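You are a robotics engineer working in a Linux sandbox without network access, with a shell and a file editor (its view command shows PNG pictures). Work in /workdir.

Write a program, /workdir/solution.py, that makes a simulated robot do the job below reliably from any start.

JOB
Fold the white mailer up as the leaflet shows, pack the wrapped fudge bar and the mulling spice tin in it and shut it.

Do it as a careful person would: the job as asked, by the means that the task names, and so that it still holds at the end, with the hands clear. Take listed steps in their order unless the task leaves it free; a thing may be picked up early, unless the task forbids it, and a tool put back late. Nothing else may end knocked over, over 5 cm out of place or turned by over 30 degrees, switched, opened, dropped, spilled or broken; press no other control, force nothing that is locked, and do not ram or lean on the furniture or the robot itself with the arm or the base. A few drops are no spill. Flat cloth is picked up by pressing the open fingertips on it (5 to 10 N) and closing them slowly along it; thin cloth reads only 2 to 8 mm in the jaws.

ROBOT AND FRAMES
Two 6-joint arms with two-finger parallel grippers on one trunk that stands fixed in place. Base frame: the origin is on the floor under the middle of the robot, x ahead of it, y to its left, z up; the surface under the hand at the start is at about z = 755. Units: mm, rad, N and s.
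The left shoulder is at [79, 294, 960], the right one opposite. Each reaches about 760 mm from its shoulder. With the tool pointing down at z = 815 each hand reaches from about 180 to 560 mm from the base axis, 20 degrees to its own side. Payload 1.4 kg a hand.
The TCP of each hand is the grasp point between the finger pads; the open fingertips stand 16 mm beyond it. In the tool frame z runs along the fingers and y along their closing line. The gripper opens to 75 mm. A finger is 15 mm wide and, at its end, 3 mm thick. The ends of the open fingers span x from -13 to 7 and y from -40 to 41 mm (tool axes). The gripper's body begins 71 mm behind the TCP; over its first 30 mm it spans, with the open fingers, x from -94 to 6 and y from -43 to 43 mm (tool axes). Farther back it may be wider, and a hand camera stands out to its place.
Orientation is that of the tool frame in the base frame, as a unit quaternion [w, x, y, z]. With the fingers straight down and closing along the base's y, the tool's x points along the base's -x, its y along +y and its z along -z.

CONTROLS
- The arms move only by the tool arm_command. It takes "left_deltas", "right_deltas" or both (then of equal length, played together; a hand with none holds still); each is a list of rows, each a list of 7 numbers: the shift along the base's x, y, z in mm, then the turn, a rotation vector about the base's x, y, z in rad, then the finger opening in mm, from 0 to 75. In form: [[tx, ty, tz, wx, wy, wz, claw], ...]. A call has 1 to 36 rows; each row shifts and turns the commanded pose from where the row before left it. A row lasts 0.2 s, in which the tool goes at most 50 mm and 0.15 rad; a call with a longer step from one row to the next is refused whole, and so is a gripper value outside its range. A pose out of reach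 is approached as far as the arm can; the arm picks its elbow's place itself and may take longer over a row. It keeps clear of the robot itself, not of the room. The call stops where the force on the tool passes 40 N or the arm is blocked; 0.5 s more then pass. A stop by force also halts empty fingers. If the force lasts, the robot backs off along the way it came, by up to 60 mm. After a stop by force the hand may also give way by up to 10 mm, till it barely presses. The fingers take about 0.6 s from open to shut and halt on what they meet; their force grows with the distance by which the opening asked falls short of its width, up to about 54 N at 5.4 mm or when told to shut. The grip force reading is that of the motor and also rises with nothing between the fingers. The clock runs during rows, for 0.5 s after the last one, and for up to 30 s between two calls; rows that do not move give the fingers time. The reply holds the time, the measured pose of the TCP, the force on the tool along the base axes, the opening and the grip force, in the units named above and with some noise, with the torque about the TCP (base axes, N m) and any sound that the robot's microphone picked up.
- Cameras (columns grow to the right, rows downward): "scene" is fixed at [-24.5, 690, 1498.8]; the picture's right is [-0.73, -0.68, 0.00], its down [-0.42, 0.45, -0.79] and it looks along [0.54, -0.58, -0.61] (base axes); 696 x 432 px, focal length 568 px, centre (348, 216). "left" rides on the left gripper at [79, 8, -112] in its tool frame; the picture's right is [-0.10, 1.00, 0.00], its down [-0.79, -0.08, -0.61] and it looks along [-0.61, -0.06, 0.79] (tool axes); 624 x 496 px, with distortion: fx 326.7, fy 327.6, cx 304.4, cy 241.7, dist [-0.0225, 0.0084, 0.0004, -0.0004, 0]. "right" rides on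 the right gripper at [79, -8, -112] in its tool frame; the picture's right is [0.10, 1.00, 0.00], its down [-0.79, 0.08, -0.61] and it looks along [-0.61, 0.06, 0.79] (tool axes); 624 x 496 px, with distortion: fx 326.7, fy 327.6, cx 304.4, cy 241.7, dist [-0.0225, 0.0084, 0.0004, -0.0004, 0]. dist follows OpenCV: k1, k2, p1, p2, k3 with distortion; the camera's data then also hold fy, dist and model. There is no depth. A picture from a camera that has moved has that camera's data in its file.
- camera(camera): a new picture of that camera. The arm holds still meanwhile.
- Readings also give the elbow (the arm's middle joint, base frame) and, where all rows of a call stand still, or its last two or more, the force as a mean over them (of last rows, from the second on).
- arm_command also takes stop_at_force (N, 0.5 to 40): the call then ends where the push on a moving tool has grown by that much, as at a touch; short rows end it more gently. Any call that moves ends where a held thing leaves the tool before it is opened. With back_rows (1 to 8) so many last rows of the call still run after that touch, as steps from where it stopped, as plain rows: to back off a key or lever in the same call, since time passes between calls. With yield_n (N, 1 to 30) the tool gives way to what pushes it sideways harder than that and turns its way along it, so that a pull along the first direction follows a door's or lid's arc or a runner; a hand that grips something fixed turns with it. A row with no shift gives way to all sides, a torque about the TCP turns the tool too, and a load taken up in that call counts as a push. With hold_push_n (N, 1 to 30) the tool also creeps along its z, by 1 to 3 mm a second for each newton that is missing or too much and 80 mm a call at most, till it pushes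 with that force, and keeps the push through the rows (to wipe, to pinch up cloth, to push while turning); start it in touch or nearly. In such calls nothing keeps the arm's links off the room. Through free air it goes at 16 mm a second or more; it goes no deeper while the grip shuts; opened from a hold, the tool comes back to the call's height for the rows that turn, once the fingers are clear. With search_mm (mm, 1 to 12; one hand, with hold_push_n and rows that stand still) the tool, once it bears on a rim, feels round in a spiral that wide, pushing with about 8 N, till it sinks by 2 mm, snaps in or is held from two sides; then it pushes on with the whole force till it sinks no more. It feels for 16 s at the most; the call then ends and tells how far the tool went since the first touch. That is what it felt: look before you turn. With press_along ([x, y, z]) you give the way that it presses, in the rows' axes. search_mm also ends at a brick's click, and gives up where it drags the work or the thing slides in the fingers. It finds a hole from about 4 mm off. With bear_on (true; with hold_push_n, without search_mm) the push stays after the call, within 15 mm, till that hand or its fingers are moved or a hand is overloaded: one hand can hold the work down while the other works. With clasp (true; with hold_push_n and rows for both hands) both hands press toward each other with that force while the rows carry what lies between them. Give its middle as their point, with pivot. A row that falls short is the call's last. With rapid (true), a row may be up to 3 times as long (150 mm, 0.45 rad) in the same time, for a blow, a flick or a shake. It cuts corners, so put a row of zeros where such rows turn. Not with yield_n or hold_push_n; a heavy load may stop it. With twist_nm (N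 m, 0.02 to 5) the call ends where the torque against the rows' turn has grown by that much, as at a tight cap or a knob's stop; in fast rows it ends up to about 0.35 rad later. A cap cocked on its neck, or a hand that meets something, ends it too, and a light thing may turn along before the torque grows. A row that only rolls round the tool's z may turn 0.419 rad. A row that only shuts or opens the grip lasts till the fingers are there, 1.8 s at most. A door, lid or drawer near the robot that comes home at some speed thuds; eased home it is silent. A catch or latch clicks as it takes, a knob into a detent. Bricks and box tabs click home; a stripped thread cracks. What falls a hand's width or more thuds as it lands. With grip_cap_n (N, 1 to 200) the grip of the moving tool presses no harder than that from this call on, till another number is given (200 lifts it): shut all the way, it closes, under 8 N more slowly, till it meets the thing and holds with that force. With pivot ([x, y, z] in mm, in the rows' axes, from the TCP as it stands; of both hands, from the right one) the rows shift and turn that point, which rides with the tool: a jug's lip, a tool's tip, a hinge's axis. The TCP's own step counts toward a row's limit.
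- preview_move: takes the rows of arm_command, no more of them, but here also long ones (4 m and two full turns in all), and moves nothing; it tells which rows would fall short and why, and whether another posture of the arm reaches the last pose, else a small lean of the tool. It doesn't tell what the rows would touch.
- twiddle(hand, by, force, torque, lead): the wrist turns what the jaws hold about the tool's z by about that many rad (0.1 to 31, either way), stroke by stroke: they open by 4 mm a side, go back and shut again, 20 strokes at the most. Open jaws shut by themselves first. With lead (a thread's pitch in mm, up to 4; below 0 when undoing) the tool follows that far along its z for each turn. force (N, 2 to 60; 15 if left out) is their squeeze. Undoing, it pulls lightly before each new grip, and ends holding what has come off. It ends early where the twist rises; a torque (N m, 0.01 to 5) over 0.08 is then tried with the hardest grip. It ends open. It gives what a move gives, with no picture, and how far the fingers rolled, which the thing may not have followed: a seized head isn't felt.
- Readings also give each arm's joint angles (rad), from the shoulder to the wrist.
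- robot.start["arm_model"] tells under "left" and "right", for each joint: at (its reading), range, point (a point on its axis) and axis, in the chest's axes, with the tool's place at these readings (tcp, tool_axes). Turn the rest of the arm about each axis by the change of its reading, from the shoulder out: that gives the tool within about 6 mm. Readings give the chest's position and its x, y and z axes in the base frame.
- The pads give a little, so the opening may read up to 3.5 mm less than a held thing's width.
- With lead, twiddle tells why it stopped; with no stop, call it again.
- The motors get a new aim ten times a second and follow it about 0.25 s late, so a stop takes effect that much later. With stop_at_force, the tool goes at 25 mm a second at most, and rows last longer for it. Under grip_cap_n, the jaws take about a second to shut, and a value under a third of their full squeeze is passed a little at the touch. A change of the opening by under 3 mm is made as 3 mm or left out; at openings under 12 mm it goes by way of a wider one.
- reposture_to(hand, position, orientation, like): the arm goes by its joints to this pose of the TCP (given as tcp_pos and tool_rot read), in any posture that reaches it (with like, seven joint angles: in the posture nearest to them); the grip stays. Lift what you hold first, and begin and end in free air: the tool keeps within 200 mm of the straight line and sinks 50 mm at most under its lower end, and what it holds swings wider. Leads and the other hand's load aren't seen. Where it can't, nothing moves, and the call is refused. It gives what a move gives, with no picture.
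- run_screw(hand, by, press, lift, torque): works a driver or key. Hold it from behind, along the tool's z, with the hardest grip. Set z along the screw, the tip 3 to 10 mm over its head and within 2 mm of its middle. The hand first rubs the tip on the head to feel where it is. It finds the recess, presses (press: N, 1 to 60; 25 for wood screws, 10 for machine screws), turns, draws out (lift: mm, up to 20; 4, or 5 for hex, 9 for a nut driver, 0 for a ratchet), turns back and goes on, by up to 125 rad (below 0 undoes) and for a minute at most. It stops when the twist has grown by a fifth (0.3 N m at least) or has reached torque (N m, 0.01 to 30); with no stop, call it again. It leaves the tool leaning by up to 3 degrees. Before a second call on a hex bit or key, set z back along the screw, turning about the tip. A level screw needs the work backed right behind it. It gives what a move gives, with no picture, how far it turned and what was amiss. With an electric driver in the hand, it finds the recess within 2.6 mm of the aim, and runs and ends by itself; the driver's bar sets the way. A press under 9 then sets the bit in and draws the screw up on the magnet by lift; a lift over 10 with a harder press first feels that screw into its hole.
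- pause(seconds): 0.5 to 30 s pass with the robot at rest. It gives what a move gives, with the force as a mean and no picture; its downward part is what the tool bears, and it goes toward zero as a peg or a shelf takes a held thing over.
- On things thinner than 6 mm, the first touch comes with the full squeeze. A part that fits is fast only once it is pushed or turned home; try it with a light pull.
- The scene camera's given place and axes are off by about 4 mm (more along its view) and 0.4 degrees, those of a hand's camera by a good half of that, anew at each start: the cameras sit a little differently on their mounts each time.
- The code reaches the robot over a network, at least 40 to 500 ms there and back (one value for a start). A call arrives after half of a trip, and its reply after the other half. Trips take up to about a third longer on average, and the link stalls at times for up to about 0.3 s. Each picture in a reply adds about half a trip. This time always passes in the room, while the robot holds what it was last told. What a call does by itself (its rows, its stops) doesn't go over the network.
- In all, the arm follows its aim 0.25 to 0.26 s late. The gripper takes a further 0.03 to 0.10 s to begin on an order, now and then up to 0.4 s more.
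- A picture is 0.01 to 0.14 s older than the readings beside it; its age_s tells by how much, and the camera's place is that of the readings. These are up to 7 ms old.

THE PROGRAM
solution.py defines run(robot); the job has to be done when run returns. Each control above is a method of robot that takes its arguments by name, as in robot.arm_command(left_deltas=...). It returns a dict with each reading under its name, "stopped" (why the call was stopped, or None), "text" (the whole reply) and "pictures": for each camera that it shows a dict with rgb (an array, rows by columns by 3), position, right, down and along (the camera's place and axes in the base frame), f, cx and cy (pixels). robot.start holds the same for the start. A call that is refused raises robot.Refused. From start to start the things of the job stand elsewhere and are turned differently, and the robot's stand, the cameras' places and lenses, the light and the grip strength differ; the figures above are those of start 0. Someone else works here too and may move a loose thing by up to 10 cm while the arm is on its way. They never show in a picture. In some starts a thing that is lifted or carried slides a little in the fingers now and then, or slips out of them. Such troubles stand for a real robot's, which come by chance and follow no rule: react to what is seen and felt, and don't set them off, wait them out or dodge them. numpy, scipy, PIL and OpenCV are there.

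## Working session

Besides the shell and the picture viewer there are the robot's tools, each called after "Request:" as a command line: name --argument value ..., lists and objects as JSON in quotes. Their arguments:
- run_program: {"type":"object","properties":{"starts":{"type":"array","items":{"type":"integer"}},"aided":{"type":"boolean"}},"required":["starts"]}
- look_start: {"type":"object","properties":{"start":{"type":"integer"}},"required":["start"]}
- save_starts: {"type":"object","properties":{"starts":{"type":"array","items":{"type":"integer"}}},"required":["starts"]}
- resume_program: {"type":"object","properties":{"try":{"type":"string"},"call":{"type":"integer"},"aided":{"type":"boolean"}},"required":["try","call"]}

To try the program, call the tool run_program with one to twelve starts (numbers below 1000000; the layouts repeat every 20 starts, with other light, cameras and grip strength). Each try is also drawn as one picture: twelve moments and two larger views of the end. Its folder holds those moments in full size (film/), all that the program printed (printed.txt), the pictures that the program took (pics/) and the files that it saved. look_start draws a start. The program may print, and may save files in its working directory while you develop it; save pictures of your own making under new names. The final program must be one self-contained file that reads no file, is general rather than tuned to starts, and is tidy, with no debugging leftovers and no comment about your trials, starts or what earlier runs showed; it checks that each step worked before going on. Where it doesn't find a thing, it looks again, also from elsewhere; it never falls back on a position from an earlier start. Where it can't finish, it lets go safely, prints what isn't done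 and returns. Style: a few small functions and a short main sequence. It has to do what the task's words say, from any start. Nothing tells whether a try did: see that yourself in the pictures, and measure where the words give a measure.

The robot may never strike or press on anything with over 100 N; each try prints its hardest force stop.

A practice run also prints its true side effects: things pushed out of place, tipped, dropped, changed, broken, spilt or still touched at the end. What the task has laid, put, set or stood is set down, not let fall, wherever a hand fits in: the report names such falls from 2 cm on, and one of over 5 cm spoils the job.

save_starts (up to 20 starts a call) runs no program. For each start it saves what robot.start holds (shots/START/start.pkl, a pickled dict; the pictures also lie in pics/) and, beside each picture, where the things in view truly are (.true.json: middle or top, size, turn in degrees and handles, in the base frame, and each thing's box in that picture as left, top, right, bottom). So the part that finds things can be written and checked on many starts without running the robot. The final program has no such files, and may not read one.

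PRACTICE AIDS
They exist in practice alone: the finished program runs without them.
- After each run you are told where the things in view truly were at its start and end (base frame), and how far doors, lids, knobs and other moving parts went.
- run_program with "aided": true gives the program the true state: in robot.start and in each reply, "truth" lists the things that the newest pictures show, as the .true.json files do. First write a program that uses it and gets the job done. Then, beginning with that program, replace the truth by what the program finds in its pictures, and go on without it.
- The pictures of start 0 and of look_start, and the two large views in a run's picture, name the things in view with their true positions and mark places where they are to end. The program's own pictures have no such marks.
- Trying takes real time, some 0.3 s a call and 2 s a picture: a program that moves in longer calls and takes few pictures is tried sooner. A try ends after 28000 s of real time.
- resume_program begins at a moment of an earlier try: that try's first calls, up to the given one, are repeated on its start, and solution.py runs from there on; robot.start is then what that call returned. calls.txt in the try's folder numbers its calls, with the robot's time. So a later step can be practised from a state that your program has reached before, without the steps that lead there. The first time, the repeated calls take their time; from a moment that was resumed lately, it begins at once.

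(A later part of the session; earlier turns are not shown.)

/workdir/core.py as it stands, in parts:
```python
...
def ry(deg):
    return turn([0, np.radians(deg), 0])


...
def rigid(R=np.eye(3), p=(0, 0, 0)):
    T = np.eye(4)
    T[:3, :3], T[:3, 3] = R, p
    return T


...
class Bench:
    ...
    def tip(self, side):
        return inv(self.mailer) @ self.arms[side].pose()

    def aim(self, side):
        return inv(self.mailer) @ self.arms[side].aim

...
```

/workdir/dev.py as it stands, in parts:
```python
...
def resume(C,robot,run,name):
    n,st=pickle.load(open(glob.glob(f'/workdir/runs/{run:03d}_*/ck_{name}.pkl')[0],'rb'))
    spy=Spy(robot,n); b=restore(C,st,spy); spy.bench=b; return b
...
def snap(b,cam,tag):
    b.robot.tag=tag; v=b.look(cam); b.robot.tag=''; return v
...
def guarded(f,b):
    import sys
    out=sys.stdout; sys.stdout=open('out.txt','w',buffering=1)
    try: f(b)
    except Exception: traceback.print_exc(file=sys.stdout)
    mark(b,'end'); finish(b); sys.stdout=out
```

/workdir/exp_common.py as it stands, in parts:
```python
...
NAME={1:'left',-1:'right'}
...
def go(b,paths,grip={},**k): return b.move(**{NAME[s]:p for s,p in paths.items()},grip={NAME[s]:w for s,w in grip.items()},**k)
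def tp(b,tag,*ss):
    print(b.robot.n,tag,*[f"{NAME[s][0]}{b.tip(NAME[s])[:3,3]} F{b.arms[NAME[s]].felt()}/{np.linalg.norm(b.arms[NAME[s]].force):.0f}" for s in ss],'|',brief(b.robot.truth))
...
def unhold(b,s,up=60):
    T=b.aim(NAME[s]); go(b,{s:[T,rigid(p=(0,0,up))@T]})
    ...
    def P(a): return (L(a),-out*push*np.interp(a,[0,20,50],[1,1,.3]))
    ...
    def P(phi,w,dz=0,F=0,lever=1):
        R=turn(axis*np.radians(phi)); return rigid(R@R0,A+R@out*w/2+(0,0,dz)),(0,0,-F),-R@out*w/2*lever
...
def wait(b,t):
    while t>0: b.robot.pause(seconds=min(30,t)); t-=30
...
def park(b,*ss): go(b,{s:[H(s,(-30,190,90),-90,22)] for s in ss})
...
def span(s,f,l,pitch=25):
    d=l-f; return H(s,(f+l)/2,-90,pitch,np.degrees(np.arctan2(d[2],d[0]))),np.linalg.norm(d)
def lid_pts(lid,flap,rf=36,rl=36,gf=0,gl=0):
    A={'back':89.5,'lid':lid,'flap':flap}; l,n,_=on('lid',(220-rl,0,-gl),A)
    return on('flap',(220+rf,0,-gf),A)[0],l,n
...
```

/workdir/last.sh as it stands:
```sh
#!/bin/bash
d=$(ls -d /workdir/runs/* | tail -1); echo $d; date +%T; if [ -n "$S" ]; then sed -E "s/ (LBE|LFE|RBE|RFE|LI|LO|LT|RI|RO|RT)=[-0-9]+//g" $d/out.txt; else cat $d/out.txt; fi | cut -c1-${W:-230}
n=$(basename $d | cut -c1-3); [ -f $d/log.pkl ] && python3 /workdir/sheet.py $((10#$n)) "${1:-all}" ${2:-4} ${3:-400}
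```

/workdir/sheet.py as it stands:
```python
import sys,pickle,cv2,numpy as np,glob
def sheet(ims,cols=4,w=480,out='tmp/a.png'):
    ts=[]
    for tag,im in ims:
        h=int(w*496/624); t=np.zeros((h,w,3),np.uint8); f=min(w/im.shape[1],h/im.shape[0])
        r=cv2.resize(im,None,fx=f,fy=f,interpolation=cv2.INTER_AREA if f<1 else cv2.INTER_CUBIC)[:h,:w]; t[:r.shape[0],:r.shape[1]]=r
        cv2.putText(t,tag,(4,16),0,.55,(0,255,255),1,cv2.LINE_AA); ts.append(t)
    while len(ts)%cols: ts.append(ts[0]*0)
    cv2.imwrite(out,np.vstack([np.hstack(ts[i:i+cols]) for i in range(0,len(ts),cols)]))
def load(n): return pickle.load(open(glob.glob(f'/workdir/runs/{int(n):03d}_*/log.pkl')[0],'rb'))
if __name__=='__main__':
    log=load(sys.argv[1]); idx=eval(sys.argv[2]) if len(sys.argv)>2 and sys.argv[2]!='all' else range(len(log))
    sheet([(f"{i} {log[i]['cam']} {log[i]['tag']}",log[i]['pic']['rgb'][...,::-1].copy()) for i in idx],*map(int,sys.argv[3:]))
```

View /workdir/tmp/a.png

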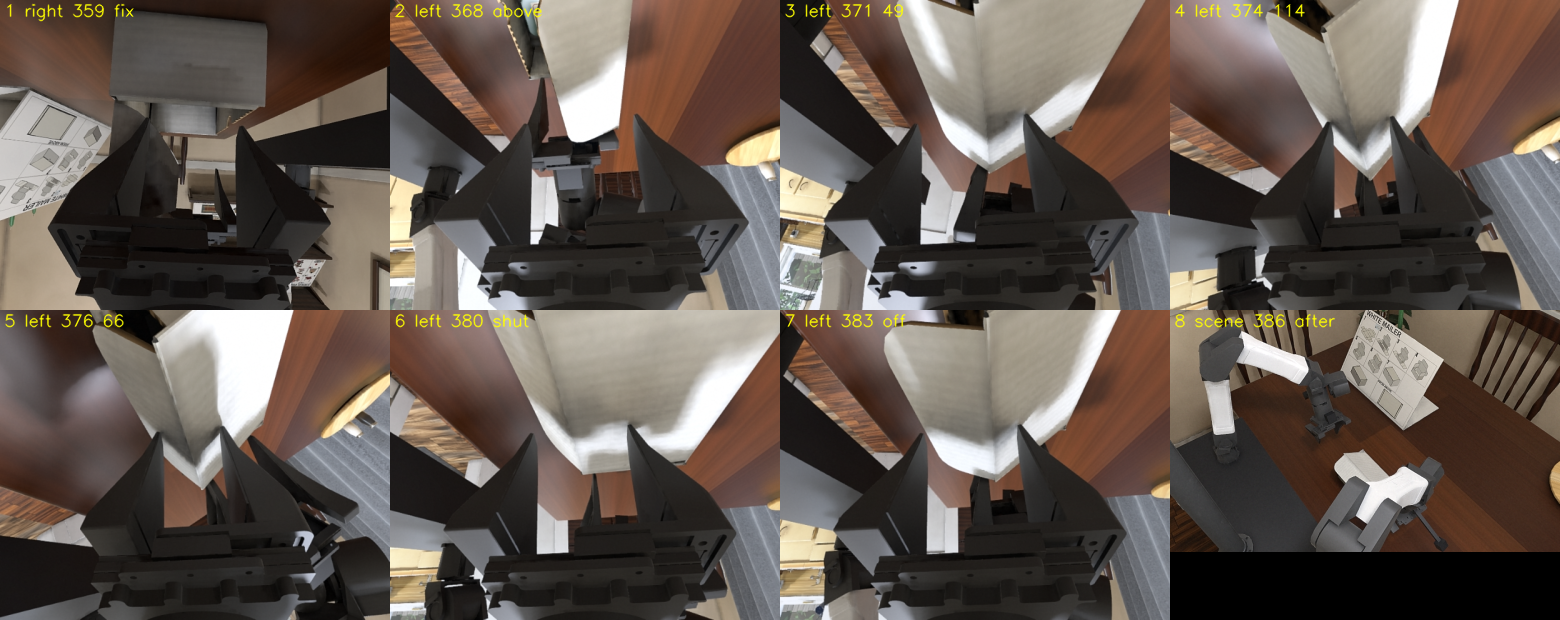

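```bash
cd /workdir; cat >> exp_common.py <<'EOF'
def tuck(b,s):
    h=NAME[s]; r=b.angles['flap']; extra=np.zeros(3)
    def run(P,tag,fb=True):
        go(b,{s:[(T,F+extra) for T,w,F in P]},{s:[w for T,w,F in P]},step=6); e=(b.aim(h)-b.tip(h))[:3,3]
        tp(b,f'{tag} e{e} {P[-1][2]+extra} w{b.arms[h].width}/{P[-1][1]:.0f} {b.robot.last[h+"_finger_force"]}',s)
        extra[:]=extra+e*(.2,0,.3)*fb
    def push(lid,rl,F,gl=0,w=74,rise=0):
        _,l,n=lid_pts(lid,0,rl=rl,gl=gl); return *span(s,l+(-w,0,rise),l),F*n
    def pinch(lid,flap,gf=0):
        f,l,n=lid_pts(lid,flap,gf=gf,rf=40,rl=38); Nf=3.8*(flap-r)/40; Nl=max(.2,(110-Nf*(40+105*np.cos(np.radians(flap))))/67)
        return *span(s,f,l),Nl*n+Nf*ry(-flap)@n
    run([pinch(47,r,4),pinch(47,r+10),pinch(47,90)],'90')
    run([pinch(47,97),pinch(47,104)],'104')
    run([pinch(47,110),pinch(47,116)],'116')
    run([pinch(49,116),pinch(51,116)],'116'); snap(b,h,'116'); snap(b,NAME[-s],'116')
    run([pinch(55,116),pinch(59,116)],'59')
    run([pinch(62,116),pinch(65,116)],'65'); snap(b,h,'65'); extra[:]=0
    run([push(l,38,2,w=66,rise=z) for l,z in((65,-8),(67,-4),(70,0))],'opened',False)
    run([push(l,36,F,w=66) for l,F in((78,3),(85,4),(91,6))],'shut'); wait(b,5); snap(b,h,'shut')
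    T=b.aim(h); go(b,{s:[T,rigid(p=(0,0,50))@T]}); wait(b,10); snap(b,h,'off'); tp(b,'off',s)
EOF
cat > solution.py <<'EOF'
import sys; sys.path.insert(0,'/workdir')
from exp_common import *
def main(b):
    tuck(b,1)
    unhold(b,-1)
    park(b,1,-1); snap(b,'scene','after')
def run(robot): guarded(main,resume(C,robot,55,'49'))
EOF
```

```text
(no output)
```

Request:
resume_program --try "055_start1" --call 371 --aided true

```text
start 1: the program ran to its end; ended at 750 s after 20 calls; force stops 0; side effects: none; picture: runs/056_start1/film.png
truly, at the start (base frame, mm): white mailer middle [325.0, 80.0, 756.0], turned -90.0 degrees; wrapped fudge bar middle [493.0, 380.0, 764.0], turned 13.0 degrees; white mailer inside top [329.0, 80.0, 758.0], turned -90.0 degrees; mulling spice tin middle [490.0, -304.0, 764.0], turned -168.0 degrees; white mailer left inner wall middle [325.0, 266.0, 756.0], turned to 0.0 degrees (shut 90.0, open 0.0); white mailer left wall top middle [325.0, 233.0, 756.0], turned to 0.0 degrees (shut 90.0, open 0.0); white mailer right inner wall middle [325.0, -106.0, 756.0], turned to 0.0 degrees (shut 90.0, open 0.0); white mailer left front ear middle [242.0, 189.0, 756.0], turned to -0.0 degrees (shut 90.0, open 0.0); white mailer left outer wall middle [325.0, 199.0, 756.0], turned to -0.0 degrees (shut 90.0, open 0.0); white mailer right wall top middle [325.0, -73.0, 756.0], turned to 0.0 degrees (shut 90.0, open 0.0); white mailer left back ear middle [408.0, 189.0, 756.0], turned to 0.0 degrees (shut 90.0, open 0.0); white mailer right outer wall middle [325.0, -39.0, 756.0], turned to -0.0 degrees (shut 90.0, open 0.0)
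truly, at the end (base frame, mm): white mailer middle [370.0, 10.0, 756.0], turned -90.0 degrees; wrapped fudge bar middle [373.0, 41.0, 767.0], turned 0.0 degrees; white mailer left lid wing middle [368.0, 86.0, 832.0], turned to 91.5 degrees (shut 90.0, open 0.0); white mailer right lid wing middle [368.0, -66.0, 832.0], turned to 92.8 degrees (shut 90.0, open 0.0); white mailer right wall top middle [370.0, -75.0, 818.0], turned to 80.6 degrees (shut 90.0, open 0.0); white mailer right outer wall middle [370.0, -79.0, 787.0], turned to 89.6 degrees (shut 90.0, open 0.0); white mailer lid middle [382.0, 10.0, 849.0], turned to 51.8 degrees (shut 90.0, open 0.0); white mailer tuck flap middle [316.0, 10.0, 869.0], turned to 63.6 degrees (shut 90.0, open 0.0); white mailer front wall middle [317.0, 10.0, 787.0], turned to 90.6 degrees (shut 90.0, open 0.0); white mailer back wall middle [424.0, 10.0, 787.0], turned to 90.9 degrees (shut 90.0, open 0.0); leaflet middle [731.0, 310.0, 888.0], turned -90.0 degrees
truly, parts that move: white mailer left inner wall turns from 90 (shut) to 0 (open) degrees: 0 at the start, 0 to 99.1 on the way, 99.1 at the end; white mailer left wall top turns from 90 (shut) to 0 (open) degrees: 0 at the start, 0 to 80.4 on the way, 80.1 at the end; white mailer right inner wall turns from 90 (shut) to 0 (open) degrees: 0 at the start, 0 to 98.7 on the way, 98.7 at the end; white mailer left front ear turns from 90 (shut) to 0 (open) degrees: -0 at the start, -0 to 89.5 on the way, 89.5 at the end; white mailer left outer wall turns from 90 (shut) to 0 (open) degrees: -0 at the start, -0 to 89.6 on the way, 89.6 at the end; white mailer right wall top turns from 90 (shut) to 0 (open) degrees: 0 at the start, 0 to 80.6 on the way, 80.6 at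 the end; white mailer left back ear turns from 90 (shut) to 0 (open) degrees: 0 at the start, 0 to 0 on the way, 0 at the end; white mailer right outer wall turns from 90 (shut) to 0 (open) degrees: -0 at the start, -0 to 89.7 on the way, 89.6 at the end
```

```bash
cd /workdir; S=1 ./last.sh all 3 450 | grep -v '^ *[~^]*$'
```

```text
/workdir/runs/056_start1
23:18:35
372 90 e[-1.3  0.1 -0.5] [ 1.1  0.  -1.7] w56.9/57 0.8 l[-20.4  -0.1 108.7] F[ 1.1  0.2 -1.7]/3 | M381,-9,0 y0 t0 back=91 flap=92 front=91 LW=92 lid=46 RW=93
373 104 e[-1.7 -1.8 -0.2] [ 2.   0.  -2.4] w51.0/50 0.4 l[-16.1   1.8 105.4] F[ 2.  -0.2 -2.6]/4 | M381,-9,0 y0 t0 back=91 flap=104 front=91 LW=92 lid=47 RW=93
374 116 e[ 1.5 -2.6  1.5] [ 2.2  0.  -3. ] w44.2/44 0.7 l[-15.6   2.6 101.9] F[ 2.5 -0.1 -3. ]/2 | M381,-9,0 y0 t0 back=91 flap=113 front=91 LW=92 lid=48 RW=93
375 116 e[-2.5 -2.4 -1.7] [ 2.7  0.  -2.4] w44.2/44 0.9 l[-14.3   2.4 100.2] F[ 2.9 -0.4 -3.1]/3 | M381,-9,0 y0 t0 back=91 flap=117 front=91 LW=92 lid=48 RW=93
378 59 e[-2.7 -2.1 -3.4] [ 2.6  0.  -2.5] w44.2/44 0.0 l[-18.3   2.1  91.7] F[ 3.3 -0.4 -3.7]/3 | M381,-9,0 y0 t0 back=91 flap=118 front=91 LW=92 lid=54 RW=93
379 65 e[-2.5 -1.9  0.8] [ 2.2  0.  -3.1] w44.1/44 1.3 l[-20.9   1.9  79.3] F[ 0.9  0.3 -1.9]/3 | M381,-9,0 y0 t0 back=91 flap=120 front=91 LW=92 lid=62 RW=93
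381 opened e[-22.6   0.3 -18.7] [-0.7  0.  -1.9] w67.5/66 7.0 l[-18.1  -0.3 106.1] F[-2.4 -3.1 -7.9]/9 | M381,-9,0 y0 t0 back=91 flap=97 front=90 LW=92 lid=36 RW=93
  STOP 382 stopped in row 4 (left hand): the held thing left the tool; the commanded pose is now the measured one
383 shut e[-7.6  0.3 -1.5] [ 0.1  0.  -6. ] w66.1/66 0.0 l[-39.9  -0.3  64.9] F[-1.1  0.2 -5.7]/10 | M375,-7,0 y-2 t0 back=91 flap=60 front=91 LW=92 lid=85 RW=93
388 off l[-51.9   1.2 110.2] F[0.9 1.  1. ]/2 | M370,-7,0 y-3 t0 back=91 flap=60 front=91 LW=92 lid=53 RW=93
MARK end call 391 t 749.2
```

View /workdir/tmp/a.png

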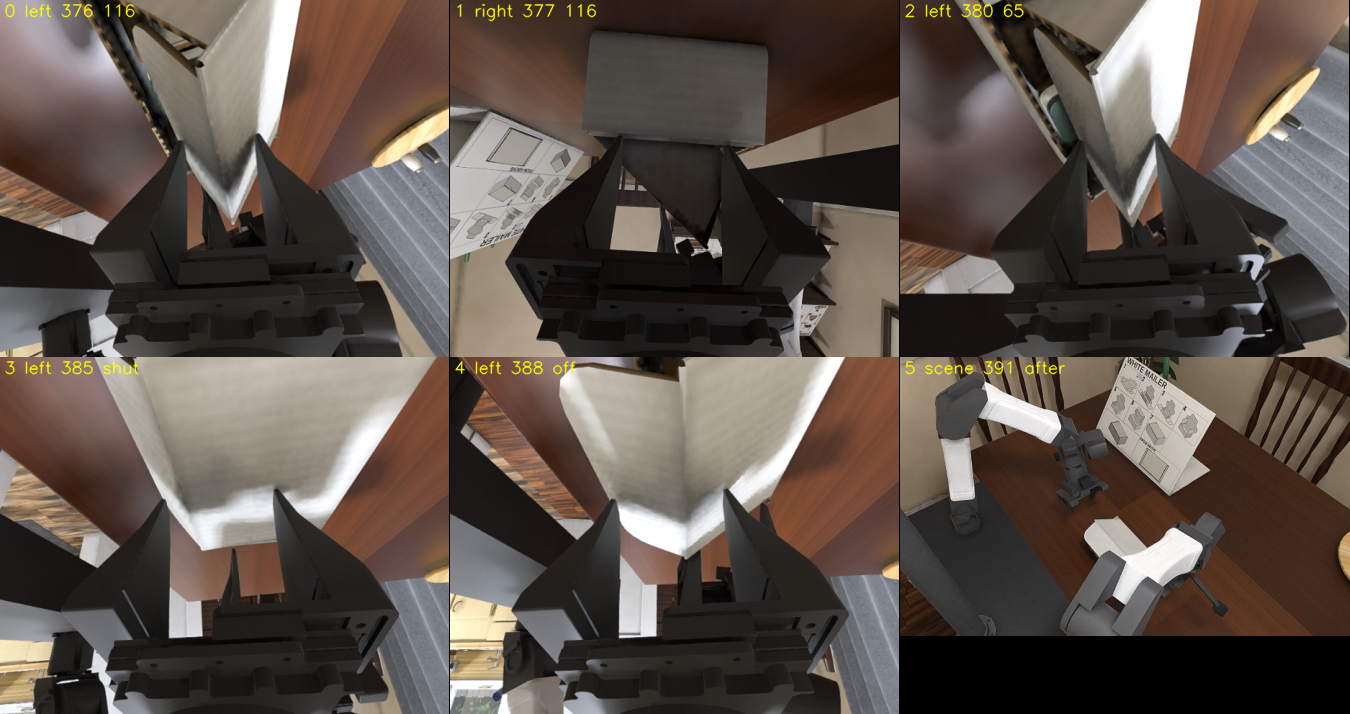

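```bash
cd /workdir; ls runs/056_start1/film; sed -n 372,392p runs/056_start1/calls.txt; python3 - <<'EOF'
import cv2,glob
from sheet import sheet
fs=sorted(glob.glob('runs/056_start1/film/*.png'))
print(cv2.imread(fs[0]).shape)
sheet([(f[-11:],cv2.imread(f)) for f in fs[3:9]],3,520)
EOF
```

```text
00_687s.png
01_687s.png
02_725s.png
03_725s.png
04_725s.png
05_725s.png
06_749s.png
07_749s.png
08_749s.png
09_749s.png
10_750s.png
11_750s.png
372 713.0 s arm_command
373 714.1 s arm_command
374 715.8 s arm_command
375 716.9 s arm_command
376 717.1 s camera
377 717.5 s camera
378 718.8 s arm_command
379 720.5 s arm_command
380 720.7 s camera
381 722.9 s arm_command
382 725.1 s arm_command
383 726.2 s arm_command
384 732.0 s pause
385 732.2 s camera
386 734.0 s arm_command
387 744.7 s pause
388 744.9 s camera
389 747.0 s arm_command
390 749.2 s arm_command
391 749.4 s camera
(400, 640, 3)
```

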